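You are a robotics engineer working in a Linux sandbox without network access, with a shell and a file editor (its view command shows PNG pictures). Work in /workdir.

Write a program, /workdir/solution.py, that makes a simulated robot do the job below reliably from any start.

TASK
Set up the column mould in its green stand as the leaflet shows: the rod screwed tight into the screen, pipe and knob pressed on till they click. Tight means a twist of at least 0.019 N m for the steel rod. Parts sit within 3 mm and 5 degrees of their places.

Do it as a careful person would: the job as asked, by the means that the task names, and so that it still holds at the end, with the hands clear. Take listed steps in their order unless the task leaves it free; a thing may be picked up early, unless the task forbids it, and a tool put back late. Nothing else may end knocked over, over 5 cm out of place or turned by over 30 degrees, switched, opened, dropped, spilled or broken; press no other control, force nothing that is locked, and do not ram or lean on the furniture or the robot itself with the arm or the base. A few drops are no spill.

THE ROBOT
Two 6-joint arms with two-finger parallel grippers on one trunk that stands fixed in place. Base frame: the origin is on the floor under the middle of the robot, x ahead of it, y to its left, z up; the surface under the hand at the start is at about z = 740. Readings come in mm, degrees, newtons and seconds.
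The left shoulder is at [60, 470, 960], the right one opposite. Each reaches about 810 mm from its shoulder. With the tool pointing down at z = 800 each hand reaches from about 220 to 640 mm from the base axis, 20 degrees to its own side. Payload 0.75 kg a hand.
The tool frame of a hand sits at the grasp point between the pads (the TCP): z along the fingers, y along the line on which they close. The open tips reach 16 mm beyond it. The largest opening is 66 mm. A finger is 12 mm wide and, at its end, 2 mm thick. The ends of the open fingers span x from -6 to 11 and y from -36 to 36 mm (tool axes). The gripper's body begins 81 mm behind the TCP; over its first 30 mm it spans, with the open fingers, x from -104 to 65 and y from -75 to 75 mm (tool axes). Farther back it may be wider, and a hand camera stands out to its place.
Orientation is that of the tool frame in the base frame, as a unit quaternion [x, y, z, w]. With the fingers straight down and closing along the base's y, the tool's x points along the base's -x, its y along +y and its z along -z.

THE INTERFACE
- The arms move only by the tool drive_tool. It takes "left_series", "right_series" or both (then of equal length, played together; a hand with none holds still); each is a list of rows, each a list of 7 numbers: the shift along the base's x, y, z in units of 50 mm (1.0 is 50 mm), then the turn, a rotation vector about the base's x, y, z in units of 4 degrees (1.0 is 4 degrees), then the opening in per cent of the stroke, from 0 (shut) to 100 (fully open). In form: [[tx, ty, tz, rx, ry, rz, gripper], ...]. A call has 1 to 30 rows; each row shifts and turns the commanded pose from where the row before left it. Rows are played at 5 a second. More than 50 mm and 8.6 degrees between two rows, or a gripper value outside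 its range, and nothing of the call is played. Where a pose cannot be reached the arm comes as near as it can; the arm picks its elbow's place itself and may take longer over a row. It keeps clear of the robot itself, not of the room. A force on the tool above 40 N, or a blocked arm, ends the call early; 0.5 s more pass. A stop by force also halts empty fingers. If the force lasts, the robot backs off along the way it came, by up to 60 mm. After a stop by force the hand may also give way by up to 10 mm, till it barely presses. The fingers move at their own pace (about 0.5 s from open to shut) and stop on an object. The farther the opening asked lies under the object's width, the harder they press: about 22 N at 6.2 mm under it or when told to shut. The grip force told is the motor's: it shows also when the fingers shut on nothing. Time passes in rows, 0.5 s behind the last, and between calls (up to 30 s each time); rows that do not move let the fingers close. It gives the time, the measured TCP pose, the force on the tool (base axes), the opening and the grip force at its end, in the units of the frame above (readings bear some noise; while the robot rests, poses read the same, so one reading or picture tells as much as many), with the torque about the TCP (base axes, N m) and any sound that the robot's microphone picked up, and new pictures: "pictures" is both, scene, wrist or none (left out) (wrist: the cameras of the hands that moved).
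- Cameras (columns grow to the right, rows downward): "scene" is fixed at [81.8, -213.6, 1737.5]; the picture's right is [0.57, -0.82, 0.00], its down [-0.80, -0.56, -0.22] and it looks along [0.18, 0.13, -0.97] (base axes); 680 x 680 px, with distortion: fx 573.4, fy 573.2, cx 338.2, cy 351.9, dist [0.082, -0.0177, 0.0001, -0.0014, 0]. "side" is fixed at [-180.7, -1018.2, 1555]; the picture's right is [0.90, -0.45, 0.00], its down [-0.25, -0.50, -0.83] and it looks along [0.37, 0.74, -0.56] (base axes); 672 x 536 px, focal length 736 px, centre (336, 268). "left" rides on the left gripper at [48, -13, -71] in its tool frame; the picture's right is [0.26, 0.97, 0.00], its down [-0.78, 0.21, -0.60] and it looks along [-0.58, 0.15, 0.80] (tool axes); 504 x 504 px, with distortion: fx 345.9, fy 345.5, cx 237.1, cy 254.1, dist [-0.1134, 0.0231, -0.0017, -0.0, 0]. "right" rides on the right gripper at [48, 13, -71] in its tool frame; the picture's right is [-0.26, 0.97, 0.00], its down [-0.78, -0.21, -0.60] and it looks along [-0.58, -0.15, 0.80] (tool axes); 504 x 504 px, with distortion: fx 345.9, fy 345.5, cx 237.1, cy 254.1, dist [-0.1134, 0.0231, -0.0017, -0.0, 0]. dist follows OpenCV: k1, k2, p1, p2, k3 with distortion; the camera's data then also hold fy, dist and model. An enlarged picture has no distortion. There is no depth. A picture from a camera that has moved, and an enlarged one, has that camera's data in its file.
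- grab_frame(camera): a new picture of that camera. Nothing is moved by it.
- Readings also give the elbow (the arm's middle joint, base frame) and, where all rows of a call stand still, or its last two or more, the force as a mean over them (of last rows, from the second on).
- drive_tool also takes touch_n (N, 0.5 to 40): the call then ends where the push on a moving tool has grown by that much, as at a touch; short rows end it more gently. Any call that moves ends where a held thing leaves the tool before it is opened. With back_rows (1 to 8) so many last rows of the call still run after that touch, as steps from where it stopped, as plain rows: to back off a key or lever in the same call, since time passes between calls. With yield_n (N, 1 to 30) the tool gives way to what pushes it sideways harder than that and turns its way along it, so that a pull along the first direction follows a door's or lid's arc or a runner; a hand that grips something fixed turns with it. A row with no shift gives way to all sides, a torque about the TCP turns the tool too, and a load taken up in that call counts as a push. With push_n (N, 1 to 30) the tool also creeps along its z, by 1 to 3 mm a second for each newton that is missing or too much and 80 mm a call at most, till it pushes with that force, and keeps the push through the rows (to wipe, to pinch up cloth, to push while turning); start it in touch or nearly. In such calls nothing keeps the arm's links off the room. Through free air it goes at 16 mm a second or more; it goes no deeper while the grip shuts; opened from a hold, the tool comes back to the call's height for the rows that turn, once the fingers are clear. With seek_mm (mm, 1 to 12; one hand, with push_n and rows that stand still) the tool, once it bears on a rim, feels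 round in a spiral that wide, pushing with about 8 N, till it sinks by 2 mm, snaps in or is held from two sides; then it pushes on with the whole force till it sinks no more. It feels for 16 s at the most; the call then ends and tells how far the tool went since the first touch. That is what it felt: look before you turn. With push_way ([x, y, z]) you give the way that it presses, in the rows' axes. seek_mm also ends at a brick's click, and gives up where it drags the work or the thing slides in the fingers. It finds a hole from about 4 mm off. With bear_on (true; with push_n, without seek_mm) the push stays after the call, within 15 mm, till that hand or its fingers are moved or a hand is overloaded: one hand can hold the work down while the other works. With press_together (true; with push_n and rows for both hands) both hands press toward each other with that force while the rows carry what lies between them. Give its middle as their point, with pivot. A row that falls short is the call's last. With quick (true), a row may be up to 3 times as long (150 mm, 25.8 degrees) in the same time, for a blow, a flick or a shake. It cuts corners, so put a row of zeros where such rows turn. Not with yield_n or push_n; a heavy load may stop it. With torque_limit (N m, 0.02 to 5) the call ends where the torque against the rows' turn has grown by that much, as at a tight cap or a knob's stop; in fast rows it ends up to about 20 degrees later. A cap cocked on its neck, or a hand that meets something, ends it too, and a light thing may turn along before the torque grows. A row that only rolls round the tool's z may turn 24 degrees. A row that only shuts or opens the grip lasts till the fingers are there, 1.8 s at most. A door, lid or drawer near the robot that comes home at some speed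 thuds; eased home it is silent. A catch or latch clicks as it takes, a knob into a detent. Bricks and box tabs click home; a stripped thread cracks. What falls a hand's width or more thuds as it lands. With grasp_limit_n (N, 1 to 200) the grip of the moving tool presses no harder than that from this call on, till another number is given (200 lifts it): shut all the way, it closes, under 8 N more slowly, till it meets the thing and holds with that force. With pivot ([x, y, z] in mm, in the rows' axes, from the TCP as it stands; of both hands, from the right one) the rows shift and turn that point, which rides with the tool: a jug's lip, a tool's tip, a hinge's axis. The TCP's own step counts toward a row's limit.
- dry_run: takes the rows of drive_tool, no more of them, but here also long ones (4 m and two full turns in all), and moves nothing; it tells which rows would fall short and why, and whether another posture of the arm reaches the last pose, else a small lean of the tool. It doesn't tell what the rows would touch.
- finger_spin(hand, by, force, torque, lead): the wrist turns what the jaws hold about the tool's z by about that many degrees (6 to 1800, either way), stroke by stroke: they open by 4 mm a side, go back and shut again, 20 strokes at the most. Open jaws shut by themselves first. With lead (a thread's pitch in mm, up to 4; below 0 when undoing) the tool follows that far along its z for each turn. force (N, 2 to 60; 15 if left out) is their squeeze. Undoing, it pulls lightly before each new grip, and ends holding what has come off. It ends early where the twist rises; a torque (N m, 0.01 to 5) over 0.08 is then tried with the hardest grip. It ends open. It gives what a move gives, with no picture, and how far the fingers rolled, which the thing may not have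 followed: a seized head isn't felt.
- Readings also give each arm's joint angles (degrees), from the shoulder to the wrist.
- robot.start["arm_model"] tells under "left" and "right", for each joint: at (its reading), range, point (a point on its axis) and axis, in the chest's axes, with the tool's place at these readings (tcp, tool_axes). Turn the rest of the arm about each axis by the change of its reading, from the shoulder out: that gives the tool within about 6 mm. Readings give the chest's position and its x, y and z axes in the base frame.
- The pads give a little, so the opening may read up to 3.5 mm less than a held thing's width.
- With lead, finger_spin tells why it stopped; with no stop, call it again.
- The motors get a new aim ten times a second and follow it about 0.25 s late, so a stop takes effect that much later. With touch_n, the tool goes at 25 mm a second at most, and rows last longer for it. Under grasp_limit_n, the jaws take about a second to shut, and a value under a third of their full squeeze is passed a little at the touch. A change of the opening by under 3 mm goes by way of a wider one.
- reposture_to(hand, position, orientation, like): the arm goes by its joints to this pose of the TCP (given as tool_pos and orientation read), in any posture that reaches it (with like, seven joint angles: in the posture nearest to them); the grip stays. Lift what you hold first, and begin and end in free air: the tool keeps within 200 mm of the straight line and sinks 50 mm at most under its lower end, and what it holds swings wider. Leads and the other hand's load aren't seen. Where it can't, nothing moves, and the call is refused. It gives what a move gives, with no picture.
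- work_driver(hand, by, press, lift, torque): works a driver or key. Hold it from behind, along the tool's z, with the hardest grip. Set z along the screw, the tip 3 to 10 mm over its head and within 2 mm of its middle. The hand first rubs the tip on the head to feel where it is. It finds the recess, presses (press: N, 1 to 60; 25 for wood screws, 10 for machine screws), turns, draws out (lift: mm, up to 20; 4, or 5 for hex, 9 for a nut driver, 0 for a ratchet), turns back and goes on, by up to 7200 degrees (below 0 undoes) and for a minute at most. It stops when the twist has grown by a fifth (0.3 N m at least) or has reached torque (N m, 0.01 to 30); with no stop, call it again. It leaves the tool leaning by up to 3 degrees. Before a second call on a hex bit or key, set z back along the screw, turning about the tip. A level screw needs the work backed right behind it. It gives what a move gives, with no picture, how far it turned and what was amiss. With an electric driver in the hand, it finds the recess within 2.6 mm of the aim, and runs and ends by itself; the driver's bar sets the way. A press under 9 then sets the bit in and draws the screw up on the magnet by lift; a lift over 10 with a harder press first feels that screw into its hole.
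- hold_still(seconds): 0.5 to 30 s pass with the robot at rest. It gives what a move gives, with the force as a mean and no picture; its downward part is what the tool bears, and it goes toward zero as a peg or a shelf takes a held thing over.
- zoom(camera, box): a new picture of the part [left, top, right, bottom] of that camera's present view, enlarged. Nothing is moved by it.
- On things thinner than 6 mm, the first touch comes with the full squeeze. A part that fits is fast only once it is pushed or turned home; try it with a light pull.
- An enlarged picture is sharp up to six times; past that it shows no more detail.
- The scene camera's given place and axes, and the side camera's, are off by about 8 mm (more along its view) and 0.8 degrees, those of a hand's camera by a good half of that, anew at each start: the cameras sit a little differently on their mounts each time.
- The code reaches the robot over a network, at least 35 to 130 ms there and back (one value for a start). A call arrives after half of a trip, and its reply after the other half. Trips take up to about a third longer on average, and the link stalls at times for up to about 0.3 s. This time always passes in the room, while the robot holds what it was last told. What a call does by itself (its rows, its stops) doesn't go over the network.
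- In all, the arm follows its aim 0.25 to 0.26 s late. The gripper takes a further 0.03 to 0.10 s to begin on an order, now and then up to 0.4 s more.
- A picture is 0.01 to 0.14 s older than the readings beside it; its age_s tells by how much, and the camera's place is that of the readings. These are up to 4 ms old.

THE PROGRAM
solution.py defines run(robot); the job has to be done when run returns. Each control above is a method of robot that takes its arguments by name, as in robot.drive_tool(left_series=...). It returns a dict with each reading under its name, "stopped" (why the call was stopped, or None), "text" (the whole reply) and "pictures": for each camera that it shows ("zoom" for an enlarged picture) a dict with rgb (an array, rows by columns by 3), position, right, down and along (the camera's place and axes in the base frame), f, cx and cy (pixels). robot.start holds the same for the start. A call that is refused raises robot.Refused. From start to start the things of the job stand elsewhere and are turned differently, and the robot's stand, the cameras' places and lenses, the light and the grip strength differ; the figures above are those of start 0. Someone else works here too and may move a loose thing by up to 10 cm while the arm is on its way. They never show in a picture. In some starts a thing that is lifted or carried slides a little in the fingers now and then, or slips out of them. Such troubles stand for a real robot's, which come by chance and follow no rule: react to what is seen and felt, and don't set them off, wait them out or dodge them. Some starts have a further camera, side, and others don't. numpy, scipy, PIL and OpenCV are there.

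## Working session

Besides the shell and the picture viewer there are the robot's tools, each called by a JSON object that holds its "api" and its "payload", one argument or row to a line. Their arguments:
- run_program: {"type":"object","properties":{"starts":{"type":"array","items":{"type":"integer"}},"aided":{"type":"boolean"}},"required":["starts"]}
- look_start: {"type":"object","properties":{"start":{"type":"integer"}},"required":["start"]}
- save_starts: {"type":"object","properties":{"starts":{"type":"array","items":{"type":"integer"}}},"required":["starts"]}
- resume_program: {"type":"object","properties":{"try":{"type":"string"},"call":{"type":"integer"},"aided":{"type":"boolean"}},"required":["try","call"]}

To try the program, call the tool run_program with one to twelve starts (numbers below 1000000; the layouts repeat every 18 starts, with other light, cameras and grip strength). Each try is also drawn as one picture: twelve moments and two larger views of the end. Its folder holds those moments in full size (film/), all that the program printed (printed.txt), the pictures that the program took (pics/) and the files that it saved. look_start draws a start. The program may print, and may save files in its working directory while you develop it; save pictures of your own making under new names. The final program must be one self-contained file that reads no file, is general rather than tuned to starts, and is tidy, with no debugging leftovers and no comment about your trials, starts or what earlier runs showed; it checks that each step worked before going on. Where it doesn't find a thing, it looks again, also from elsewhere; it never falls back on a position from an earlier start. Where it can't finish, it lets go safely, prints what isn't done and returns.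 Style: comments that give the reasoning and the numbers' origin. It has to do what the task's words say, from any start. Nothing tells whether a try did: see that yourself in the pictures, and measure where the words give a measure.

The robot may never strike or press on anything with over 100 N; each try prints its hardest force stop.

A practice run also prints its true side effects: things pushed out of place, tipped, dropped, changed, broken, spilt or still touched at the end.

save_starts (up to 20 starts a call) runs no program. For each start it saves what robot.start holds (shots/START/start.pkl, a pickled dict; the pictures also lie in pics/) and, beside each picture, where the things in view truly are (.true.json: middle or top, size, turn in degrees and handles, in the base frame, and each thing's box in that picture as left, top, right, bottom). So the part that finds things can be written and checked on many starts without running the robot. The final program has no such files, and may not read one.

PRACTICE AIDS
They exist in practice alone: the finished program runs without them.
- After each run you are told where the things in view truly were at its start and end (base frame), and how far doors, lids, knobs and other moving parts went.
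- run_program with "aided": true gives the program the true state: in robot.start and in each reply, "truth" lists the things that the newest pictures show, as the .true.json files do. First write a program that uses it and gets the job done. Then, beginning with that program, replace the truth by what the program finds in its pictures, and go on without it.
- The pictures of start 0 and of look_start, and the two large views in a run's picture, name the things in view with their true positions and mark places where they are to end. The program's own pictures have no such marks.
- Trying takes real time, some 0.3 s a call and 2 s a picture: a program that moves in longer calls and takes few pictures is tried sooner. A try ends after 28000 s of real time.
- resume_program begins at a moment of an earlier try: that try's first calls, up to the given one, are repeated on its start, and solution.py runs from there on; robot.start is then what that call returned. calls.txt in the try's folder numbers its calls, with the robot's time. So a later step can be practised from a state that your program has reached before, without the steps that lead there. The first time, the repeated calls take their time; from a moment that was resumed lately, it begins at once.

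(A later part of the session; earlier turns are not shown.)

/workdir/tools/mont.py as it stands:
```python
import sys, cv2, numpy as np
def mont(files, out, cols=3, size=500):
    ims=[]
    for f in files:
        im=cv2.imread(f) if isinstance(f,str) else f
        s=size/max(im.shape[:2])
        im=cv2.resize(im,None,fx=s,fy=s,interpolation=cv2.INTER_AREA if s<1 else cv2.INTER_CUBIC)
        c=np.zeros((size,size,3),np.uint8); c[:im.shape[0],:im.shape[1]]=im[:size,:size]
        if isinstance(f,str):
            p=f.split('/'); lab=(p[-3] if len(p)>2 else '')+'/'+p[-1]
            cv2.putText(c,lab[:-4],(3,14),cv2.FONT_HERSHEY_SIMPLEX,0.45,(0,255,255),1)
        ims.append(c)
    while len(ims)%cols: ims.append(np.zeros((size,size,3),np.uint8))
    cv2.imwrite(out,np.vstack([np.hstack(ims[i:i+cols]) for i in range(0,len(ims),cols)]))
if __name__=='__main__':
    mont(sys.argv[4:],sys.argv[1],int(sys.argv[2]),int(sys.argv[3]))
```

```bash
cd /workdir; ls; ls src exp tools runs; wc -l src/* exp/* tools/*; cat build.sh show.sh
```

```text
__pycache__
build.sh
exp
pics
runs
shots
show.sh
solution.py
src
start0
tmp
tools
exp:
base0.py
common.py
fing.py
geo.py
kin0.py
l.py
o.py
p.py
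p2.py
p3.py
p4.py
t1.py
t2.py
t3.py
vis0.py

runs:
002_start0
003_start6
004_start0
005_start1
005_start15
005_start16
006_start16
009_start0
010_start0
011_start0
012_start15
013_start15
014_start15
015_start15
016_start15
017_start15
018_start15
019_start15
020_start15
021_start15
021_start3
022_start15
023_start15

src:
a_head.py
b_vision.py
c_arm.py
e_work.py

tools:
dev.py
lay.py
mont.py
off.py
  105 src/a_head.py
  219 src/b_vision.py
  271 src/c_arm.py
  104 src/e_work.py
   33 exp/base0.py
   46 exp/common.py
   57 exp/fing.py
   52 exp/geo.py
   26 exp/kin0.py
   20 exp/l.py
    7 exp/o.py
   15 exp/p.py
    8 exp/p2.py
    6 exp/p3.py
   20 exp/p4.py
   48 exp/t1.py
   25 exp/t2.py
   19 exp/t3.py
  108 exp/vis0.py
   55 tools/dev.py
   16 tools/lay.py
   16 tools/mont.py
   26 tools/off.py
 1302 total
#!/bin/bash
cat src/[a-z]_*.py tools/dev.py "$@" > solution.py && python3 -m py_compile solution.py
#!/bin/bash
d=${D:-$(ls -d runs/* | tail -1)}; echo $d; cut -c1-${W:-260} $d/printed.txt | grep -v '^\.\.\.' | grep -v '^ *$'
python3 tools/mont.py tmp/a.png ${1:-4} ${2:-330} $(ls $d/v*.jpg $d/*.png 2>/dev/null | grep -v film.png)
```

```bash
cd /workdir; cat src/a_head.py src/b_vision.py
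```

```text
"""Sets up the column mould in its stand, in the order of the leaflet."""
from dataclasses import dataclass, replace

import cv2
import numpy as np
from scipy.spatial.transform import Rotation

TABLE = 740.0
UP = np.array([0.0, 0.0, 1.0])

# Every part is a solid of revolution. These are the half sections as (radius, height over the
# foot) in mm, counter-clockwise, measured on enlarged pictures of the kit.
SECTIONS = {
    "stand": [[(0, 0), (69.3, 0), (70, 0.7), (70, 6.8), (69.4, 8), (68, 9.1), (40, 15), (36, 23.6),
               (35.2, 24), (31.5, 24), (30, 22.5), (30, 14), (0, 14)]],
    "cup": [[(0, 0), (28.3, 0), (29.3, 1), (29.3, 26), (27.5, 26), (26.3, 24.8), (26.3, 4), (0, 4)]],
    "screen": [[(0, 0), (22.25, 0), (22.25, 4), (7.9, 4), (7.9, 22), (3.4, 22), (3.4, 8), (0, 8)]],
    "rod": [[(0, 0), (2.1, 0), (3, 1.5), (3, 5), (4, 5), (4, 173.9), (2.9, 175), (0, 175)]],
    "pipe": [[(23, 0), (25, 0), (26, 1), (26, 109), (25, 110), (23, 110)]],
    "guide": [[(26.5, 0), (29.3, 0), (29.3, 20.6), (28.9, 21), (21, 21), (20, 20), (20, 9), (26.5, 9)],
              [(4.75, 9), (8.5, 9), (8.5, 12), (4.75, 12)]],
    "collar": [[(16.5, 0), (19.3, 0), (19.3, 10), (29.3, 26), (29.3, 40), (26.6, 40), (26.6, 27), (16.5, 11)]],
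    "knob": [[(0, 0), (11, 0), (11, 8), (14, 9), (14, 18.2), (13.5, 20.1), (12.1, 21.5), (10.2, 22), (0, 22)]],
    "holder": [[(0, 12), (18, 12), (16, 47), (15, 48), (4.6, 48), (4.6, 16), (0, 16)]],
}
SECTIONS = {name: [np.array(s, float) for s in loops] for name, loops in SECTIONS.items()}
RADIUS = {name: loops[0][:, 0].max() for name, loops in SECTIONS.items()}
HEIGHT = {name: loops[0][:, 1].max() for name, loops in SECTIONS.items()}


class Trouble(Exception):
    """A step did not work."""


# ---------------------------------------------------------------- geometry

def unit(v):
    v = np.asarray(v, float)
    return v / np.maximum(np.linalg.norm(v, axis=-1, keepdims=True), 1e-12)


def norm(v):
    return np.linalg.norm(v, axis=-1)


def turn(degrees):
    """Rotation matrix of a rotation vector."""
    return Rotation.from_rotvec(degrees, degrees=True).as_matrix()


def turn_of(matrix):
    return Rotation.from_matrix(matrix).as_rotvec(degrees=True)


def angle(a, b):
    return np.degrees(np.arctan2(norm(np.cross(a, b)), np.dot(a, b)))


def swing(a, b):
    """The least rotation that takes direction a to direction b."""
    return turn(unit(np.cross(a, b)) * angle(a, b))


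def basis(axis):
    """Rows: two directions across the axis, then the axis."""
    u = unit(np.cross([0, 1, 0] if abs(axis[1]) < 0.9 else [1, 0, 0], axis))
    return np.array([u, np.cross(axis, u), axis])


def heading(v):
    return np.degrees(np.arctan2(v[1], v[0]))


def level(degrees):
    return np.array([np.cos(np.radians(degrees)), np.sin(np.radians(degrees)), 0.0])


def downward(yaw, lean=0.0):
    """Tool axes with the fingers down, leaning so that they point toward the heading yaw."""
    return turn(UP * yaw) @ turn([0, -lean, 0]) @ np.diag([-1.0, 1.0, -1.0])


@dataclass(frozen=True, eq=False)
class Body:
    """A part with the middle of its foot and the direction of its axis."""
    name: str
    foot: np.ndarray
    axis: np.ndarray

    def at(self, height):
        return self.foot + height * self.axis

    def moved(self, shift, rotation=np.eye(3)):
        return Body(self.name, rotation @ self.foot + shift, rotation @ self.axis)

    def surface(self, margin=0.0):
        """Points on a cylinder round the part."""
        ring = np.array([level(a) for a in range(0, 360, 20)]) @ basis(self.axis) * (RADIUS[self.name] + margin)
        return np.vstack([ring + self.at(h) for h in np.linspace(0, HEIGHT[self.name], 4)])

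    def offset(self, point):
        """A point's vector from the axis, and its height over the foot."""
        height = (point - self.foot) @ self.axis
        return point - self.at(height), height


# ---------------------------------------------------------------- pictures

class View:
    """A picture with its camera's model."""

    def __init__(self, picture):
        self.rgb = np.ascontiguousarray(picture["rgb"], np.uint8)
        self.pos = np.array(picture["position"], float)
        self.axes = Rotation.from_matrix([picture[k] for k in ("right", "down", "along")]).as_matrix()
        self.f = np.array([picture["f"], picture.get("fy", picture["f"])], float)
        self.centre = np.array([picture["cx"], picture["cy"]]) - 0.5
        self.dist = np.array(picture.get("dist", np.zeros(5)), float)
        self.size = np.array(self.rgb.shape[1::-1])
        self.smooth = cv2.GaussianBlur(self.rgb.astype(np.float32), (0, 0), 0.7)
        self.blind = np.zeros(self.rgb.shape[:2], np.uint8)

    def project(self, points):
        local = (np.asarray(points, float) - self.pos) @ self.axes.T
        depth = np.maximum(local[..., 2], 1.0)
        x, y = local[..., 0] / depth, local[..., 1] / depth
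        k1, k2, p1, p2, k3 = self.dist
        r2 = np.minimum(x * x + y * y, 2.0)  # the lens model only holds within the picture
        k = 1 + r2 * (k1 + r2 * (k2 + r2 * k3))
        bent = [x * k + 2 * p1 * x * y + p2 * (r2 + 2 * x * x), y * k + p1 * (r2 + 2 * y * y) + 2 * p2 * x * y]
        return np.stack(bent, -1) * self.f + self.centre

    def ray(self, pixels):
        flat = (np.asarray(pixels, float) - self.centre) / self.f
        straight = cv2.undistortPoints(flat.reshape(-1, 1, 2), np.eye(3), self.dist).reshape(flat.shape)
        return unit(np.concatenate([straight, np.ones(flat.shape[:-1] + (1,))], -1) @ self.axes)

    def on_level(self, pixels, z):
        ray = self.ray(pixels)
        return self.pos + ray * (z - self.pos[2]) / np.minimum(ray[..., 2:], -0.01)

    def scale(self, point):
        """Pixels to the millimetre at a point."""
        return self.f[0] / max((point - self.pos) @ self.axes[2], 20.0)

    def sample(self, image, pixels):
        at = np.rint(np.clip(pixels, 0, self.size - 1)).astype(int)
        return image[at[..., 1], at[..., 0]]

    def shows(self, pixels):
        inside = ((pixels > 3) & (pixels < self.size - 4)).all(-1)
        return inside & (self.sample(self.blind, pixels) == 0)

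    def normals(self, points, tangents):
        """Where edge points lie in the picture, and the edges' normals there."""
        pixels = self.project(points)
        return pixels, unit(self.project(points + 0.1 * tangents) - pixels)[:, ::-1] * [1, -1]

    def nearest_edges(self, pixels, normals, reach):
        """Along each normal: how far off the best colour step lies (px), and its strength."""
        steps = np.arange(-reach - 1, reach + 1.01, 0.5)
        line = 0
        for aside in (-1.5, 0, 1.5):
            start = pixels + aside * normals[:, ::-1] * [1, -1]
            at = (start[:, None] + steps[:, None] * normals[:, None]).astype(np.float32)
            line = line + cv2.remap(self.smooth, at[..., 0], at[..., 1], cv2.INTER_CUBIC,
                                    borderMode=cv2.BORDER_REPLICATE) / 3
        slope = norm(line[:, 2:] - line[:, :-2])
        steps, middle = steps[2:-2], slope[:, 1:-1]
        peak = (middle >= slope[:, 2:]) & (middle > slope[:, :-2])
        best = (peak * np.sqrt(middle) * np.exp(-(steps / reach) ** 2)).argmax(1)
        rows = np.arange(len(pixels))
        a, b, c = (slope[rows, best + i] for i in range(3))
        vertex = np.clip(0.25 * (a - c) / np.minimum(a - 2 * b + c, -1e-6), -0.25, 0.25)
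        return steps[best] + vertex, b * peak[rows, best]

    def likely_shifts(self, points, tangents, slack, depth_slack, count=3):
        """The shifts, within the slack (mm), that best lay a set of edge points on edges."""
        middle = points.mean(0)
        scale, sight = self.scale(middle), unit(middle - self.pos)
        pixels, normals = self.normals(points, tangents)
        step = max(1.5, slack * scale / 16)
        soft = cv2.GaussianBlur(np.sqrt(self.smooth), (0, 0), 0.8 * step)  # the root lifts dark edges
        du, dv = (cv2.Sobel(soft, -1, *order) * step for order in ((1, 0), (0, 1)))
        side = np.arange(-np.ceil(slack * scale / step), slack * scale / step + 1) * step / scale
        across = np.stack(np.meshgrid(side, side), -1).reshape(-1, 2) @ self.axes[:2]
        growth = norm(self.project(points + sight) - pixels).mean()
        layers = int(min(6, np.ceil(depth_slack * growth / step)))
        shifts = np.vstack([across + d * sight for d in np.linspace(-depth_slack, depth_slack, 2 * layers + 1)])
        at = self.project(points + shifts[:, None])
        du, dv = self.sample(du, at), self.sample(dv, at)
        normals = normals.astype(np.float32)
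        over = norm(du * normals[:, :1] + dv * normals[:, 1:])
        along = norm(du * normals[:, 1:] - dv * normals[:, :1])
        score = ((over - along) / (over + along + 4) * self.shows(at)).sum(1)
        found = []
        for _ in range(count):
            best = score.argmax()
            found.append(shifts[best])
            score[norm(at[:, ::8] - at[best, ::8]).mean(1) < 2.5 * step] = -np.inf
        return found


def section_edges(section, eye):
    """Edge points of a solid of revolution seen from eye, in its own axes.

    Gives points, tangents and whether each is an outline (one face turned to the eye and one away)
    rather than a crease, which only shows by its shading.
    """
    along = np.roll(section, -1, 0) - section
    way = unit(along)
    around = (np.arange(96) + 0.5) * 2 * np.pi / 96
    far, bearing = np.hypot(*eye[:2]), np.arctan2(eye[1], eye[0])
    facing = (way[:, 1:] * (far * np.cos(around - bearing) - section[:, :1])
              - way[:, :1] * (eye[2] - section[:, 1:])) > 0
    rows = []
    for i, (r, h) in enumerate(section):
        bend = np.degrees(np.arctan2(way[i - 1, 0] * way[i, 1] - way[i - 1, 1] * way[i, 0], way[i - 1] @ way[i]))
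        outline = (facing[i] != facing[i - 1]) & (bend > 0)
        keep = (outline | (facing[i] & facing[i - 1] & (abs(bend) > 35))) & (r > 0)
        keep &= np.arange(96) % (1 if r > 10 else 3) == 0
        c, s = np.cos(around[keep]), np.sin(around[keep])
        rows.append(np.c_[r * c, r * s, h + 0 * c, -s, c, 0 * c, outline[keep]])
        if way[i, 1] > 0.1 and norm(along[i]) > 3:
            graze = (r + way[i, 0] / way[i, 1] * (eye[2] - h)) / max(far, 1e-6)
            count = min(int(norm(along[i]) / 2), 24)
            rs, hs = (section[i] + (np.arange(count)[:, None] + 0.5) / count * along[i]).T
            for sign in (1, -1) if abs(graze) < 1 else ():
                c, s = np.cos(bearing + sign * np.arccos(graze)), np.sin(bearing + sign * np.arccos(graze))
                rest = np.tile([way[i, 0] * c, way[i, 0] * s, way[i, 1], 1], (count, 1))
                rows.append(np.c_[rs * c, rs * s, hs, rest])
    rows = np.vstack(rows)
    return rows[:, :3], rows[:, 3:6], rows[:, 6] > 0


def hides(body, eye, points):
    """Which of the points the body hides from the eye."""
    axes = basis(body.axis)
    p = (points - body.foot) @ axes.T
    length, d = norm(eye - points), unit(eye - points) @ axes.T
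    hit = np.zeros(len(p), bool)
    for section in SECTIONS[body.name]:
        for (r0, h0), (r1, h1) in zip(section, np.roll(section, -1, 0)):
            if h0 == h1:
                t = (h0 - p[:, 2]) / (d[:, 2] + 1e-12)
                r = norm(p[:, :2] + t[:, None] * d[:, :2])
                hit |= (t > 0.6) & (t < length) & ((r - r0) * (r - r1) < 0)
            elif max(r0, r1) > 0:
                k = (r1 - r0) / (h1 - h0)
                r = r0 + k * (p[:, 2] - h0)
                a = (d[:, :2] ** 2).sum(1) - (k * d[:, 2]) ** 2 + 1e-12
                b = (p[:, :2] * d[:, :2]).sum(1) - k * d[:, 2] * r
                square = b * b - a * ((p[:, :2] ** 2).sum(1) - r * r)
                for sign in (1, -1):
                    t = (sign * np.sqrt(np.maximum(square, 0)) - b) / a
                    h = p[:, 2] + t * d[:, 2]
                    hit |= (square > 1e-3) & (t > 0.6) & (t < length) & ((h - h0) * (h - h1) < 0)
    return hit


def visible_edges(view, body, others):
    axes = basis(body.axis)
    eye = axes @ (view.pos - body.foot)
    points, tangents, outline = map(np.concatenate, zip(*(section_edges(s, eye) for s in SECTIONS[body.name])))
    keep = np.ones(len(points), bool)
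    if body.name == "screen":  # its boss is a hexagon: good for hiding things, but not round
        keep = np.abs(norm(points[:, :2]) - 7.9) > 0.1
    points, tangents = points @ axes + body.foot, tangents @ axes
    keep &= view.shows(view.project(points))
    for solid in (body, *others):
        keep[keep] = ~hides(solid, view.pos, points[keep])
    return points[keep], tangents[keep], outline[keep]


def edge_step(view, points, tangents, weights, motions, reach, prior, pull):
    """One robust least-squares step of some motions that lays edge points on the picture's edges.

    prior @ step = pull is what is known beforehand. Also gives which points lay on an edge already.
    """
    pixels, normals = view.normals(points, tangents)
    off, strength = view.nearest_edges(pixels, normals, reach)
    effect = np.stack([((view.project(points + 1e-3 * m) - pixels) * normals).sum(1) * 1e3 for m in motions], 1)
    step = np.zeros(len(motions))
    for spread in reach / np.array([1.5, 3, 5, 5]):
        w = weights * np.minimum(strength / 8, 1) / (1 + ((off - effect @ step) / spread) ** 2)
        step = np.linalg.lstsq(np.vstack([effect * w[:, None], prior]), np.r_[off * w, pull], rcond=None)[0]
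    return step, (np.abs(off) < 1) & (strength > 2.5)


def fit(view, guess, others=(), slack=4.0, height=None, tilt=3.0):
    """Fits a part's edges to a picture. Gives the body and the share of its outline that matched.

    slack and height (mm) and tilt (degrees) say how far off the guess may be; others may hide it.
    """
    height = slack if height is None else height
    points, tangents, outline = visible_edges(view, guess, others)
    if outline.sum() < 12:
        return guess, 0.0
    pivot = guess.offset(points[outline].mean(0))[1]
    some = np.flatnonzero(outline)[::max(1, outline.sum() // 70)]
    best, best_score, best_share = guess, 0, 0.0
    for shift in view.likely_shifts(points[some], tangents[some], slack, height):
        body, share, score = guess.moved(shift), 0.0, 0
        for reach in (7, 5, 4, 3, 2, 2, 2):
            p, t, is_outline = visible_edges(view, body, others)
            if is_outline.sum() < 12:
                score = 0
                break
            axes, middle = basis(body.axis), body.at(pivot)
            motions = [*axes, *(np.radians(np.cross(a, p - middle)) for a in axes[:2])]
            trust = 1 / np.array([slack, slack, height, tilt, tilt])
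            back = np.r_[axes @ (guess.at(pivot) - middle), axes[:2] @ np.degrees(np.cross(body.axis, guess.axis))]
            weights = np.where(is_outline, 1.0, 0.3 * (reach <= 3))
            step, matched = edge_step(view, p, t, weights, motions, reach, np.diag(trust), trust * back)
            axis = turn(step[3:] @ axes[:2]) @ body.axis
            body = Body(body.name, middle + step[:3] @ axes - pivot * axis, axis)
            share = matched[is_outline].mean()
            score = share + 0.3 * matched.mean()
        if score > best_score:
            best, best_score, best_share = body, score, share
        if best_share > 0.9:
            break
    return best, best_share
```

```bash
cd /workdir; cat src/c_arm.py
```

```text
# ---------------------------------------------------------------- the arms

# A hand camera's nominal place and axes in the right tool's frame (the left is its mirror image).
CAMERA_PLACE = np.array([48.05, 12.83, -70.83])
CAMERA_AXES = np.array([[-0.2562, 0.9666, 0.0004], [-0.7758, -0.2054, -0.5966], [-0.5766, -0.1531, 0.8026]])
# The three straight edges that outline a finger in that camera: (x, distance outward from the pad, z).
FINGER_EDGES = np.array([[(8.40, 3.42, 14), (17.51, 21.83, -30)],
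                         [(-0.5, 0, 16.42), (6.5, 0, 16.66)],
                         [(-2.74, 0.22, 14), (-21.96, 5.52, -40)]])
# A box round a finger, likewise: corners at the tip, then at the root.
FINGER_HULL = np.array([[(8, 0, 16.6), (8, 2.5, 16.6), (-2, 2.5, 16.6), (-2, 0, 16.6)],
                        [(23.7, 7.5, -60), (23.7, 34.4, -60), (-29, 34.4, -60), (-29, 7.5, -60)]])
# Balls (x, y, z, radius) round a finger, and round the rail, camera, camera housing and motor.
FINGER_BALLS = np.array([(3, 3, 8, 8), (2, 10, -20, 17), (0, 17, -55, 26.0)])
HAND_BALLS = np.array([(0, 50, -108, 30), (0, -50, -108, 30), (48, 13, -76, 20), (-76, 0, -108, 32),
                       (-35, 0, -112, 30), (0, 0, -112, 34), (0, 0, -150, 42.0)])
STROKE = 66.0
LINK, HAND = 303.0, 200.0  # upper arm or forearm, and wrist to TCP, from the arm model
JOINTS = [0, 1, 3, 4, 5, 6]  # the third of the seven readings is a dummy
SHOULDER = 1
# Measured by creeping each joint to and fro: how far (degrees) its aim must lead it before
# friction gives way, and its motor's torque (N m) for each degree of lead.
PLAY = np.array([0.13, 1.0, 0.22, 0.1, 0.14, 0.12])
STIFFNESS = np.array([4.0, 2.3, 10.0, 1.2, 2.8, 0.6])


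class Arm:
    """One arm with its camera.

    Poses are in the frame in which this arm's readings are right. The room is a few millimetres
    and degrees off in that frame, so whatever the hand works on is measured with its own camera.
    """

    def __init__(self, robot, side):
        self.robot, self.side = robot, side
        start = robot.start
        model, chest = start["arm_model"][side], np.array(start["chest position"])
        self.zero = np.array(model["at"])[JOINTS]
        self.limits = np.array(model["range"])[JOINTS]
        self.pivots = np.array(model["point"])[JOINTS] + chest
        self.hinges = unit(np.array(model["axis"])[JOINTS])
        self.zero_pos = np.array(model["tcp"]) + chest
        self.zero_rot = Rotation.from_matrix(np.transpose(model["tool_axes"])).as_matrix()
        self.shoulder = self.pivots[SHOULDER]
        self.aim = np.zeros(6)  # the commanded pose, as joint angles
        self.read(start)
        self.rebase(self.q)
        self.load = None        # the held part, in the tool frame
        self.grip = STROKE
        self.sign = 1 if side == "right" else -1
        mirror = np.diag([1, self.sign, 1])
        self.camera_place = mirror @ CAMERA_PLACE
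        self.camera_axes = np.diag([self.sign, 1, 1]) @ Rotation.from_matrix(CAMERA_AXES).as_matrix() @ mirror

    def read(self, reply):
        self.reply = reply
        self.pos = np.array(reply[self.side + "_tool_pos"], float)
        self.rot = Rotation.from_quat(reply[self.side + "_orientation"]).as_matrix()
        self.width = reply[self.side + "_width"]
        self.q = self.solve(self.pos, self.rot, np.array(reply[self.side + "_joint angles"])[JOINTS])
        # The force reading stands for the first three motors' torques (as if it acted at the wrist),
        # the torque reading for the last three. That tells how far each motor's aim leads its joint.
        jacobian = self.jacobian([0, 0, -HAND])
        self.lead = -np.r_[reply[self.side + "_ft_force"] @ np.degrees(jacobian[:3, :3]) / 1000,
                           reply[self.side + "_torque"] @ jacobian[3:, 3:]] / STIFFNESS
        self.sag = self.aim - self.q - self.lead

    def rebase(self, aim):
        """Corrects the record of the commanded pose."""
        self.aim, self.sag = aim, self.sag + aim - self.aim

    def forward(self, q):
        """Tool position, axes and Jacobian (mm and degrees for each degree) at joint angles q."""
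        rot, shift, hinges, pivots = np.eye(3), np.zeros(3), [], []
        for hinge, pivot, step in zip(self.hinges, self.pivots, turn(self.hinges * (q - self.zero)[:, None])):
            hinges.append(rot @ hinge)
            pivots.append(rot @ pivot + shift)
            shift = shift + rot @ (pivot - step @ pivot)
            rot = rot @ step
        pos = rot @ self.zero_pos + shift
        return pos, rot @ self.zero_rot, np.c_[np.radians(np.cross(hinges, pos - np.array(pivots))), hinges].T

    def jacobian(self, point):
        """The present Jacobian of a point that rides with the tool."""
        jacobian = self.forward(self.q)[2]
        jacobian[:3] += np.radians(np.cross(jacobian[3:].T, self.rot @ point)).T
        return jacobian

    def push(self):
        """The least force (N) with which the tool presses down: the shoulder's, less its friction."""
        return 1000 * (STIFFNESS * (self.lead - PLAY))[SHOULDER] / norm((self.pos - self.shoulder)[:2])

    def solve(self, pos, rot, q):
        for _ in range(30):
            p, r, jacobian = self.forward(q)
            error = np.r_[pos - p, turn_of(rot @ r.T)]
            if np.abs(error).max() < 0.005:
                break
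            step = np.linalg.solve(jacobian.T @ jacobian + 1e-3 * np.eye(6), jacobian.T @ error)
            q = q + step * min(1, 15 / np.abs(step).max())
        return q

    def drive(self, aims, **options):
        """Plays a list of joint aims as rows; a leap is split so as to keep within a row's limits."""
        rows = []
        pos, rot, _ = self.forward(self.aim)
        for aim in aims:
            p, r, _ = self.forward(aim)
            shift, spin = p - pos, turn_of(r @ rot.T)
            count = int(max(norm(shift) / 48, norm(spin) / 8.4)) + 1
            row = [*(shift / 50 / count), *(spin / 4 / count), np.clip(100 * self.grip / STROKE, 0, 100)]
            rows += [[float(v) for v in row]] * count
            pos, rot = p, r
        self.aim = aims[-1]
        for i in range(0, len(rows), 30):
            self.read(self.robot.drive_tool(**{self.side + "_series": rows[i:i + 30]}, **options))
            if self.reply["stopped"]:
                self.rebase(self.q)
                return False
        return True

    def follow(self, poses, pace=25.0):
        """Goes straight from pose to pose at pace mm a row, each joint's aim leading it by its play."""
        q, lead, aims = self.q, self.lead, []
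        for (start, start_rot), (pos, rot) in zip([(self.pos, self.rot)] + poses, poses):
            shift, spin = pos - start, turn_of(rot @ start_rot.T)
            count = int(max(norm(shift) / pace, norm(spin) / 7)) + 1
            for share in np.arange(1, count + 1) / count:
                last, q = q, self.solve(start + share * shift, turn(share * spin) @ start_rot, q)
                lead = np.clip(lead + 4 * PLAY * (q - last), -PLAY, PLAY)
                aims.append(q + self.sag + lead)
        return self.drive(aims + aims[-1:])

    def move(self, pos, rot=None, pace=25.0):
        return self.follow([(pos, self.rot if rot is None else rot)], pace)

    def links(self, pos, rot):
        """Where elbow and wrist are at a tool pose."""
        wrist = pos - HAND * rot[:, 2]
        way, span = unit(wrist - self.shoulder), norm(wrist - self.shoulder)
        rise = np.sqrt(max(LINK ** 2 - span ** 2 / 4, 0))
        return (self.shoulder + wrist) / 2 + rise * unit(UP - way * way[2]), wrist

    def strain(self, pos, rot):
        """0 for an easy pose, 1 for an awkward one; it soars toward a straight elbow or wrist."""
        elbow, wrist = self.links(pos, rot)
        span, forearm = norm(wrist - self.shoulder), unit(wrist - elbow)
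        bend = np.degrees(np.arcsin(-rot[:, 2] @ unit(UP - forearm * forearm[2])))
        return max(span - 470, 0) ** 2 / 80 ** 2 + max(span - 580, 0) + max(25 - bend, 0) ** 3 / 10 ** 3

    def balls(self, pos, rot, width):
        """Balls (x, y, z, radius) that cover hand, forearm and load at a tool pose."""
        fingers = FINGER_BALLS + [0, width / 2, 0, 0]
        balls = [HAND_BALLS * [1, self.sign, 1, 1], fingers, fingers * [1, -1, 1, 1]]
        if self.load:
            radius, height = RADIUS[self.load.name], HEIGHT[self.load.name]
            balls += [[*self.load.at(h), radius] for h in np.arange(min(radius, height) * 0.7, height, 20)]
        balls = np.vstack(balls)
        balls[:, :3] = balls[:, :3] @ rot.T + pos
        return np.vstack([balls, np.c_[np.linspace(*self.links(pos, rot), 7), np.full(7, 45)]])

    def nudge(self, held, line, down=0.0, press=0.0, roll=0.0, aside=0.0):
        """One small step that steers a body (tool frame) toward another's axis by the readings.

        It also goes down (mm), presses harder (N) and rolls clockwise (degrees). Each call scatters
        by some 0.4 mm and tilts come late and by jumps, so only a share of the error is taken out.
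        """
        body = self.from_tool(held)
        foot = body.foot - 0.5 * (line.offset(body.foot)[0] - aside) - down * line.axis
        rot = turn(-roll * line.axis) @ turn(0.25 * turn_of(swing(body.axis, line.axis))) @ self.rot
        step = self.solve(foot - rot @ held.foot, rot, self.q) - self.q
        step[:3] -= (press * np.degrees(line.axis @ self.jacobian(held.foot)[:3]) / 1000 / STIFFNESS)[:3]
        return self.drive(list(self.aim + np.linspace(0, step, 2 + int(abs(roll) / 8))[1:]))

    def feed(self, held, line, height, force, step=2.0, search=0.0):
        """Lowers a body (tool frame) along another's axis, circling by the search radius (mm).

        Ends at that height over the other's foot (True), or pressing with that force (False).
        """
        now, gone = line.offset(self.from_tool(held).foot)[1], step * (self.push() < 1)
        for i in range(90):
            if now < height + 0.5 or (self.push() > force and gone < 0.25 * step):
                break
            # What the tool fell short by in the last step is asked for as force: 0.5 N a mm.
            ahead = min(step, now - height)
            gone = min(gone, ahead)
            press = 0.5 * (ahead - gone) * (self.push() < force)
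            if not self.nudge(held, line, gone, press, aside=search * level(100 * i)):
                break
            last, now = now, line.offset(self.from_tool(held).foot)[1]
            gone = np.clip(0.4 * gone + 0.6 * (last - now), 0, step)
            dbg(self, f'feed miss {line.offset(self.from_tool(held).foot)[0][:2]} h {now:.1f} push {self.push():.1f}')
        return now < height + 0.5

    def roll_to(self, degrees):
        """Turns the last joint alone."""
        aim = np.r_[self.aim[:5], degrees]
        return self.drive(list(np.linspace(self.aim, aim, 2 + int(abs(degrees - self.aim[5]) / 8.3))[1:]))

    def true_roll(self):
        """Makes the tool roll without wobble.

        The commanded pose is never told, and the record of it is a degree or so askew. In the tool's
        frame that error stays the same all the way round, while the sag averages out.
        """
        for way in (1, -1):
            errors = []
            for degrees in (-135, -45, 45, 135):
                self.roll_to(way * degrees)
                pos, rot, _ = self.forward(self.aim)
                errors.append(turn_of(rot.T @ self.rot))
            self.rebase(self.solve(pos, rot @ turn(np.mean(errors, 0)), self.aim))

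    def set_grip(self, width, **options):
        self.grip = width
        self.drive([self.aim] * 3, **options)

    def to_tool(self, body):
        return body.moved(-self.rot.T @ self.pos, self.rot.T)

    def from_tool(self, body):
        return body.moved(self.pos, self.rot)

    def mount(self, view):
        """Gives a hand picture its calibrated place, and blinds it where the fingers are."""
        view.pos, view.axes = self.pos + self.rot @ self.camera_place, self.camera_axes @ self.rot.T
        for side in (1, -1):
            slices = (np.linspace(*FINGER_HULL, 8) + [0, self.width / 2, 0]) * [1, side, 1]
            pixels = np.clip(view.project(slices @ self.rot.T + self.pos), -2e4, 2e4).astype(np.int32)
            for i in range(7):
                cv2.fillConvexPoly(view.blind, cv2.convexHull(pixels[i:i + 2].reshape(-1, 2)), 1)
        view.blind = cv2.dilate(view.blind, np.ones((2 * int(view.f[0] / 85) + 1,) * 2, np.uint8))
        return view

    def look(self):
        self.lens = self.robot.grab_frame(camera=self.side)["pictures"][self.side]
        return self.mount(View(self.lens))

    def look_closely(self, *bodies):
        """An enlarged picture that frames these parts."""
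        wide = self.mount(View(self.lens))
        points = np.vstack([b.surface(margin=6) for b in bodies])
        pixels = np.clip(wide.project(points), 0, wide.size)
        half = np.clip(np.ptp(pixels, axis=0).max() / 2, wide.size[0] / 12, wide.size[0] / 2)
        middle = np.clip((pixels.min(0) + pixels.max(0)) / 2, half, wide.size - half)
        box = [int(v) for v in (*(middle - half), *(middle + half))]
        return self.mount(View(self.robot.zoom(camera=self.side, box=box)["pictures"]["zoom"]))

    def calibrate(self):
        """Finds how the camera sits on its mount from the outlines of the open fingers."""
        view = self.look()
        view.pos, view.axes, view.blind[:] = self.camera_place, self.camera_axes, 0
        lines = [(edge + [0, self.width / 2, 0]) * [1, side, 1] for edge in FINGER_EDGES for side in (1, -1)]
        points = np.vstack([np.linspace(a, b, 20) for a, b in lines])
        tangents = np.repeat([unit(b - a) for a, b in lines], 20, 0)
        seen = view.shows(view.project(points))
        view.pos = view.pos - view.likely_shifts(points[seen], tangents[seen], 11, 16, count=1)[0]
        twist = np.zeros(3)
        for reach in (10, 7, 5, 3, 2, 2, 2):
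            seen = view.shows(view.project(points))
            motions = [*np.eye(3), *(np.radians(np.cross(a, points - view.pos)) for a in np.eye(3))]
            step, matched = edge_step(view, points, tangents, seen, motions, reach,
                                      np.diag([0.02] * 3 + [0.7] * 3), np.r_[0, 0, 0, -0.7 * twist])
            twist += step[3:]
            view.pos, view.axes = view.pos - step[:3], view.axes @ turn(step[3:])
        if matched[seen].mean() < 0.75:
            return False
        self.camera_place, self.camera_axes = view.pos, view.axes
        return True
```

```bash
cd /workdir; cat src/e_work.py tools/dev.py exp/common.py exp/t2.py
```

```text
# ---------------------------------------------------------------- handling

PINCH = np.array([3.0, 0.0, 11.0])  # where the pads bear, in the tool frame
# For each part: the height over its foot at which it is pinched, and its width there.
GRIPS = {"stand": (21, 6.5), "cup": (18, 58.6), "screen": (14, 14), "rod": (155, 8), "pipe": (101, 52),
         "guide": (11, 58.6), "collar": (32, 58.6), "knob": (14, 28)}
# The height of each part's foot over the stand's foot in the finished mould.
SEATS = {"cup": 14, "screen": 18, "rod": 35, "pipe": 18, "guide": 119, "collar": 130, "knob": 200}


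def opening(name):
    return min(STROKE, GRIPS[name][1] + 26)


class Bench:
    """Both arms, and a map of what stands on the table."""

    def __init__(self, robot):
        self.robot = robot
        self.left, self.right = Arm(robot, "left"), Arm(robot, "right")
        self.things = {}

    def obstacles(self, but=()):
        """Upright cylinders (x, y, radius, top)."""
        rows = []
        for name, body in self.things.items():
            if name not in but:
                steps = {"stand": [(70, 12), (40, 24)], "holder": [(64, 12), (18, 48)]}
                for radius, height in steps.get(name, [(RADIUS[name], HEIGHT[name])]):
                    rows.append([*body.foot[:2], radius, body.foot[2] + height])
        return np.array(rows)

    def crowding(self, arm, pos, rot, width, obstacles):
        """0 where a pose leaves 35 mm of room, 1 at about 20 mm (the map's error), then soaring."""
        balls = arm.balls(pos, rot, width)[:, None]
        aside = norm(balls[..., :2] - obstacles[:, :2]) - obstacles[:, 2]
        gap = np.hypot(np.maximum(aside, 0), np.maximum(balls[..., 2] - obstacles[:, 3], 0)) - balls[..., 3]
        return (max(35 - gap.min(), 0) / 15) ** 4

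    def stance(self, arm, name, point, lean, rise, but):
        """The cost and tool axes of the best yaw for pinching at a point and rising from there."""
        radial, obstacles, options = heading(point - arm.shoulder), self.obstacles(but), []
        for yaw in range(-105, 106, 15):
            rot = downward(radial + yaw, lean)
            poses = [(point + UP * up - rot @ PINCH, rot) for up in (0, rise)]
            cost = arm.strain(*poses[0]) + 0.5 * arm.strain(*poses[1]) + (yaw / 120) ** 2 + (lean / 40) ** 2
            options.append((cost + self.crowding(arm, *poses[0], opening(name), obstacles), rot))
        return min(options, key=lambda option: option[0])

    def travel(self, arm, pos, rot):
        """Goes to a pose in free air by the lowest and shortest way that is clear."""
        def yaw(p, r):
            radial = heading(p - arm.shoulder)
            return radial + (heading(r[:, 1]) - 90 - radial + 180) % 360 - 180

        spin = UP * (yaw(pos, rot) - yaw(arm.pos, arm.rot))
        rest = turn_of(turn(-spin) @ rot @ arm.rot.T)
        shares = np.linspace(0, 1, 3 + int(max(norm(pos - arm.pos) / 30, norm(spin) / 20)))
        rots = [turn(s * spin) @ turn(s * rest) @ arm.rot for s in shares]
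        side, obstacles, options = unit(np.cross(UP, pos - arm.pos)), self.obstacles(), []
        for top in min(pos[2], arm.pos[2]) + np.arange(0, 330, 40):
            for bulge in (0, 70, -70, 140, -140):
                path = []
                for s, r in zip(shares, rots):
                    p = arm.pos + s * (pos - arm.pos) + side * bulge * np.sin(np.pi * s)
                    p[2] = max(p[2], top)
                    wrist = p - HAND * r[:, 2] - arm.shoulder
                    p[:2] -= unit(wrist[:2]) * max(norm(wrist[:2]) - np.sqrt(max(590 ** 2 - wrist[2] ** 2, 0)), 0)
                    path.append((p, r))
                points = np.array([arm.pos, *(p for p, _ in path), pos])
                cost = norm(np.diff(points, axis=0)).sum() / 300 + np.maximum(200 - points[:, 0], 0).max() / 10
                cost += sum(self.crowding(arm, p, r, arm.width, obstacles) + 0.1 * arm.strain(p, r) for p, r in path)
                options.append((cost, path))
        return arm.follow(min(options, key=lambda option: option[0])[1] + [(pos, rot)], pace=32)

    def sight(self, arm, guess, slack, others=()):
        view = arm.look()
        body, share = fit(view, guess, others, slack=slack, height=min(slack, 12))
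        return body

    def pick(self, arm, name, rot):
        body = self.things[name]
        height, width = GRIPS[name]
        top = HEIGHT[name]
        off = (lambda r: 33 * r[:, 1]) if name == "stand" else (lambda r: 0)
        arm.grip = opening(name)
        self.travel(arm, body.at(top + 55) - rot @ PINCH + off(rot), rot)
        body = self.sight(arm, self.refind(name), 25)
        arm.move(body.at(top + 22) - rot @ PINCH + off(rot), rot, 15)
        body, share = fit(arm.look_closely(body), body, slack=6)
        rot = swing(UP, body.axis) @ rot
        jaws = Body(name, PINCH - rot.T @ (off(rot) + height * body.axis), rot.T @ body.axis)
        arm.move(body.at(top + 8) - rot @ PINCH + off(rot), rot, 6)
        arm.feed(jaws, body, 0, 3, step=4)
        ashow(arm, 'at grasp')
        arm.set_grip(0)
        ashow(arm, 'gripped')
        arm.load = arm.to_tool(body)
        del self.things[name]
        return body

    def park(self, arm):
        self.travel(arm, arm.shoulder + [260, 0, 80], downward(0))

# ================= development hooks (not in the final program)
import pickle, time, os
np.set_printoptions(precision=2, suppress=True, linewidth=200)
DEV = dict(n=0, calls=0, log=[], views=[], verbose=True)
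def truth(r):
    out = {}
    for t in r.get('truth', []):
        out[t['name'].split()[-1]] = t
    return out
def tbody(T, n):
    return Body(n, np.array([*T[n]['centre'][:2], T[n]['foot_top_z'][0]], float), UP)
def tshow(r, *names):
    T = truth(r)
    print('   TRUE', '; '.join(f"{n} {T[n]['centre']} z{T[n]['foot_top_z']} tilt {T[n]['tilt']} yaw {T[n]['yaw']}" for n in names if n in T))
def draw(view, body, others, im):
    p, t, o = visible_edges(view, body, others)
    if len(p):
        px, nr = view.normals(p, t); off, st = view.nearest_edges(px, nr, 2)
        for a, g, k in zip(px, (np.abs(off) < 1) & (st > 2.5), o):
            cv2.circle(im, tuple(np.rint(a * 16).astype(int)), 12 if k else 6, (255, 255, 0) if g else (255, 0, 255), -1, cv2.LINE_AA, 4)
def canvas(view):
    return (255 * (view.rgb[..., ::-1] / 255) ** 0.7).astype(np.uint8).copy()
_fit = fit
def fit(view, guess, others=(), *a, **k):
    body, share = _fit(view, guess, others, *a, **k)
    if not hasattr(view, 'im'):
        view.im = canvas(view); DEV['n'] += 1; view.tag = f"v{DEV['calls']:04d}"; view.fits = []
    draw(view, body, others, view.im); cv2.imwrite(view.tag + '.jpg', view.im)
    pack = lambda b: (b.name, b.foot, b.axis)
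    view.fits.append((pack(guess), [pack(o) for o in others], a, k, pack(body), share))
    pickle.dump(dict(png=cv2.imencode('.png', view.rgb)[1], blind=cv2.imencode('.png', view.blind)[1], fits=view.fits,
                     **{n: getattr(view, n) for n in ('pos', 'axes', 'f', 'centre', 'dist')}), open(view.tag + '.pkl', 'wb'))
    if DEV['verbose']:
        print(f"   {view.tag} fit {body.name} {body.foot} tilt {np.degrees(body.axis[:2])} q {share:.2f} moved {body.foot - guess.foot}")
    return body, share
class Spy:
    def __init__(self, robot):
        self._r = robot; self.start = robot.start; self.Refused = robot.Refused; self.last = robot.start
    def __getattr__(self, name):
        f = getattr(self._r, name)
        def call(**k):
            DEV['calls'] += 1
            r = f(**k); self.last = r
            if name not in ('grab_frame', 'zoom'):
                ex = [l for l in r['text'].split('\n') if not l.startswith(('left_', 'right_', 'left joints', 'right joints', 'chest', 'time'))]
                if ex or r['stopped']: print(f"   [{DEV['calls']} {name} t={r.get('time')}] stopped={r['stopped']}", ex)
            return r
        return call
def ashow(a, tag=''):
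    r = a.reply
    print(f"   [{DEV['calls']} t={r['time']}] {tag} {a.side} p {a.pos} z-axis {np.degrees(a.rot[:2, 2])} F {np.array(r[a.side + '_ft_force'])} T {r[a.side + '_torque']} w {a.width} {r[a.side + '_grasp_force']} aim-q-sag {a.aim - a.q - a.sag}")
def dbg(a, tag):
    if DEV['verbose']:
        r = a.reply; print(f"   [{DEV['calls']}] {tag} lean {np.degrees(a.rot[:2, 2])} F {np.array(r[a.side + '_ft_force'])} Tz {r[a.side + '_torque'][2]}")
def refind(self, name):
    r = self.robot.hold_still(seconds=0.5) if False else self.robot.last
    T = truth(r)
    return tbody(T, name) if name in T else self.things[name]
Bench.refind = refind
def plan(B, name, rise=50):
    st = B.things['stand']; b = B.things[name]; h = GRIPS[name][0]
    opts = []
    for arm in (B.left, B.right):
        for lean in range(0, 56, 5):
            c1, r1 = B.stance(arm, name, b.at(h), lean, 60, [name])
            c2, r2 = B.stance(arm, name, st.at(h + SEATS[name]), lean, rise, [name, 'stand'] + B.built)
            opts.append((c1 + c2, arm, lean, r1, r2))
    c, arm, lean, r1, r2 = min(opts, key=lambda o: o[0]); print('PLAN', name, arm.side, lean, c)
    return arm, r1, r2
def inhand(arm, also=(), others=()):
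    v = arm.look_closely(arm.from_tool(arm.load), *also); b, q = fit(v, arm.from_tool(arm.load), others, slack=5, tilt=4); arm.load = arm.to_tool(b); print('   load', arm.load.foot, arm.load.axis); return v
def over(arm, st, h):
    rot = swing(arm.rot @ arm.load.axis, st.axis) @ arm.rot
    return st.at(h) - rot @ arm.load.foot, rot
def setup(robot, cal=None, grips=(66, 66)):
    robot = Spy(robot); B = Bench(robot); R, L = B.right, B.left; B.built = []
    L.grip, R.grip = grips
    for a in (L, R):
        if cal:
            a.camera_place, a.camera_axes = np.array(cal[a.side][0]), turn(cal[a.side][1]); a.look()
        else:
            if a.width < 60: a.set_grip(66)
            a.calibrate()
    if not cal: print('CAL =', {a.side: (a.camera_place.round(3).tolist(), turn_of(a.camera_axes).round(3).tolist()) for a in (L, R)})
    T = truth(robot.grab_frame(camera='scene')); T.update(truth(robot.start)); B.things = {n: tbody(T, n) for n in SECTIONS if n in T}; print(list(B.things))
    return robot, B, L, R
def fixed_zoom(robot, cam, point, radius, tag):
    v = View(robot.grab_frame(camera=cam)['pictures'][cam]); m = v.project(point); h = radius * v.scale(point)
    z = robot.zoom(camera=cam, box=[int(x) for x in (*(m - h), *(m + h))])['pictures']['zoom']; cv2.imwrite(tag + '.png', z['rgb'][..., ::-1])
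def save(v, tag):
    cv2.imwrite(tag + '.png', v.rgb[..., ::-1])
    pickle.dump(dict(png=cv2.imencode('.png', v.rgb)[1], blind=cv2.imencode('.png', v.blind)[1], fits=[], **{n: getattr(v, n) for n in ('pos', 'axes', 'f', 'centre', 'dist')}), open(tag + '.pkl', 'wb'))
def peek(B, arm, point, dist=130, lean=50, side=0):
    rot = downward(heading(point - arm.shoulder) + side, lean)
    d = unit(arm.camera_axes[2] - 0.45 * arm.camera_axes[1])
    B.travel(arm, point - rot @ (arm.camera_place + dist * d), rot)

CAL = {'left': ([55.055, -10.24, -70.287], [31.005, 23.892, -72.071]), 'right': ([44.519, 10.069, -61.218], [25.643, 33.213, -100.827])}
def tt(robot, *names, cam='right'):
    tshow(robot.last, *names)
def run(robot):
    robot, B, L, R = setup(robot, CAL)
    R.true_roll()
    c, rot = B.stance(R, 'rod', B.things['rod'].at(155), 0, 50, ['rod'])
    PINCH[0] = 1
    b = B.pick(R, 'rod', rot)
    R.move(R.pos + b.axis * 50, pace=6); inhand(R)
    sc = Body('screen', np.array([362, -28, 756.]), UP); rot = downward(heading(sc.foot - R.shoulder) - 155)
    B.travel(R, sc.at(70) - rot @ R.load.foot, rot)
    R.move(sc.at(50) - rot @ R.load.foot - 14 * rot[:, 0], rot, 8)
    cup = Body('cup', sc.at(-4), UP)
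    v = inhand(R, [cup]); sc, q = fit(v, sc, [cup, R.from_tool(R.load)], slack=14)
    v = R.look_closely(cup); cup, q = fit(v, Body('cup', sc.at(-4), sc.axis), [sc, R.from_tool(R.load)], slack=6); sc, q = fit(v, sc, [cup, R.from_tool(R.load)])
    p, rot = over(R, sc, 36); R.move(p, rot, 5)
    R.feed(R.load, sc, 10, 3); tt(robot, 'rod', 'screen')
    def st():
        r = R.reply; T = truth(robot.last); h = R.from_tool(R.load); print(DEV['calls'], 'roll', R.q[5].round(0), *cup.offset(h.foot)[0][:2].round(1), cup.offset(h.foot)[1].round(1), 'tilt', angle(h.axis, cup.axis).round(1), 'push', R.push().round(1), r['right_ft_force'], r['right_torque'][2], R.width, *[(T[n]['centre'], T[n]['yaw'], T[n]['tilt']) for n in ('rod', 'screen')], T['cup']['yaw'])
    DEV['verbose'] = False
    for i in range(6):
        while R.q[5] < 125:
            R.nudge(R.load, cup, press=0.6 * (4 - R.push()), roll=39); st()
        R.move(R.pos); R.set_grip(18); R.roll_to(-155); R.nudge(R.load, cup); R.nudge(R.load, cup); st(); R.set_grip(0)
        inhand(R); R.feed(R.load, cup, 10, 3); print()
        if R.width < 3: break
    print('.' * 3000)
```

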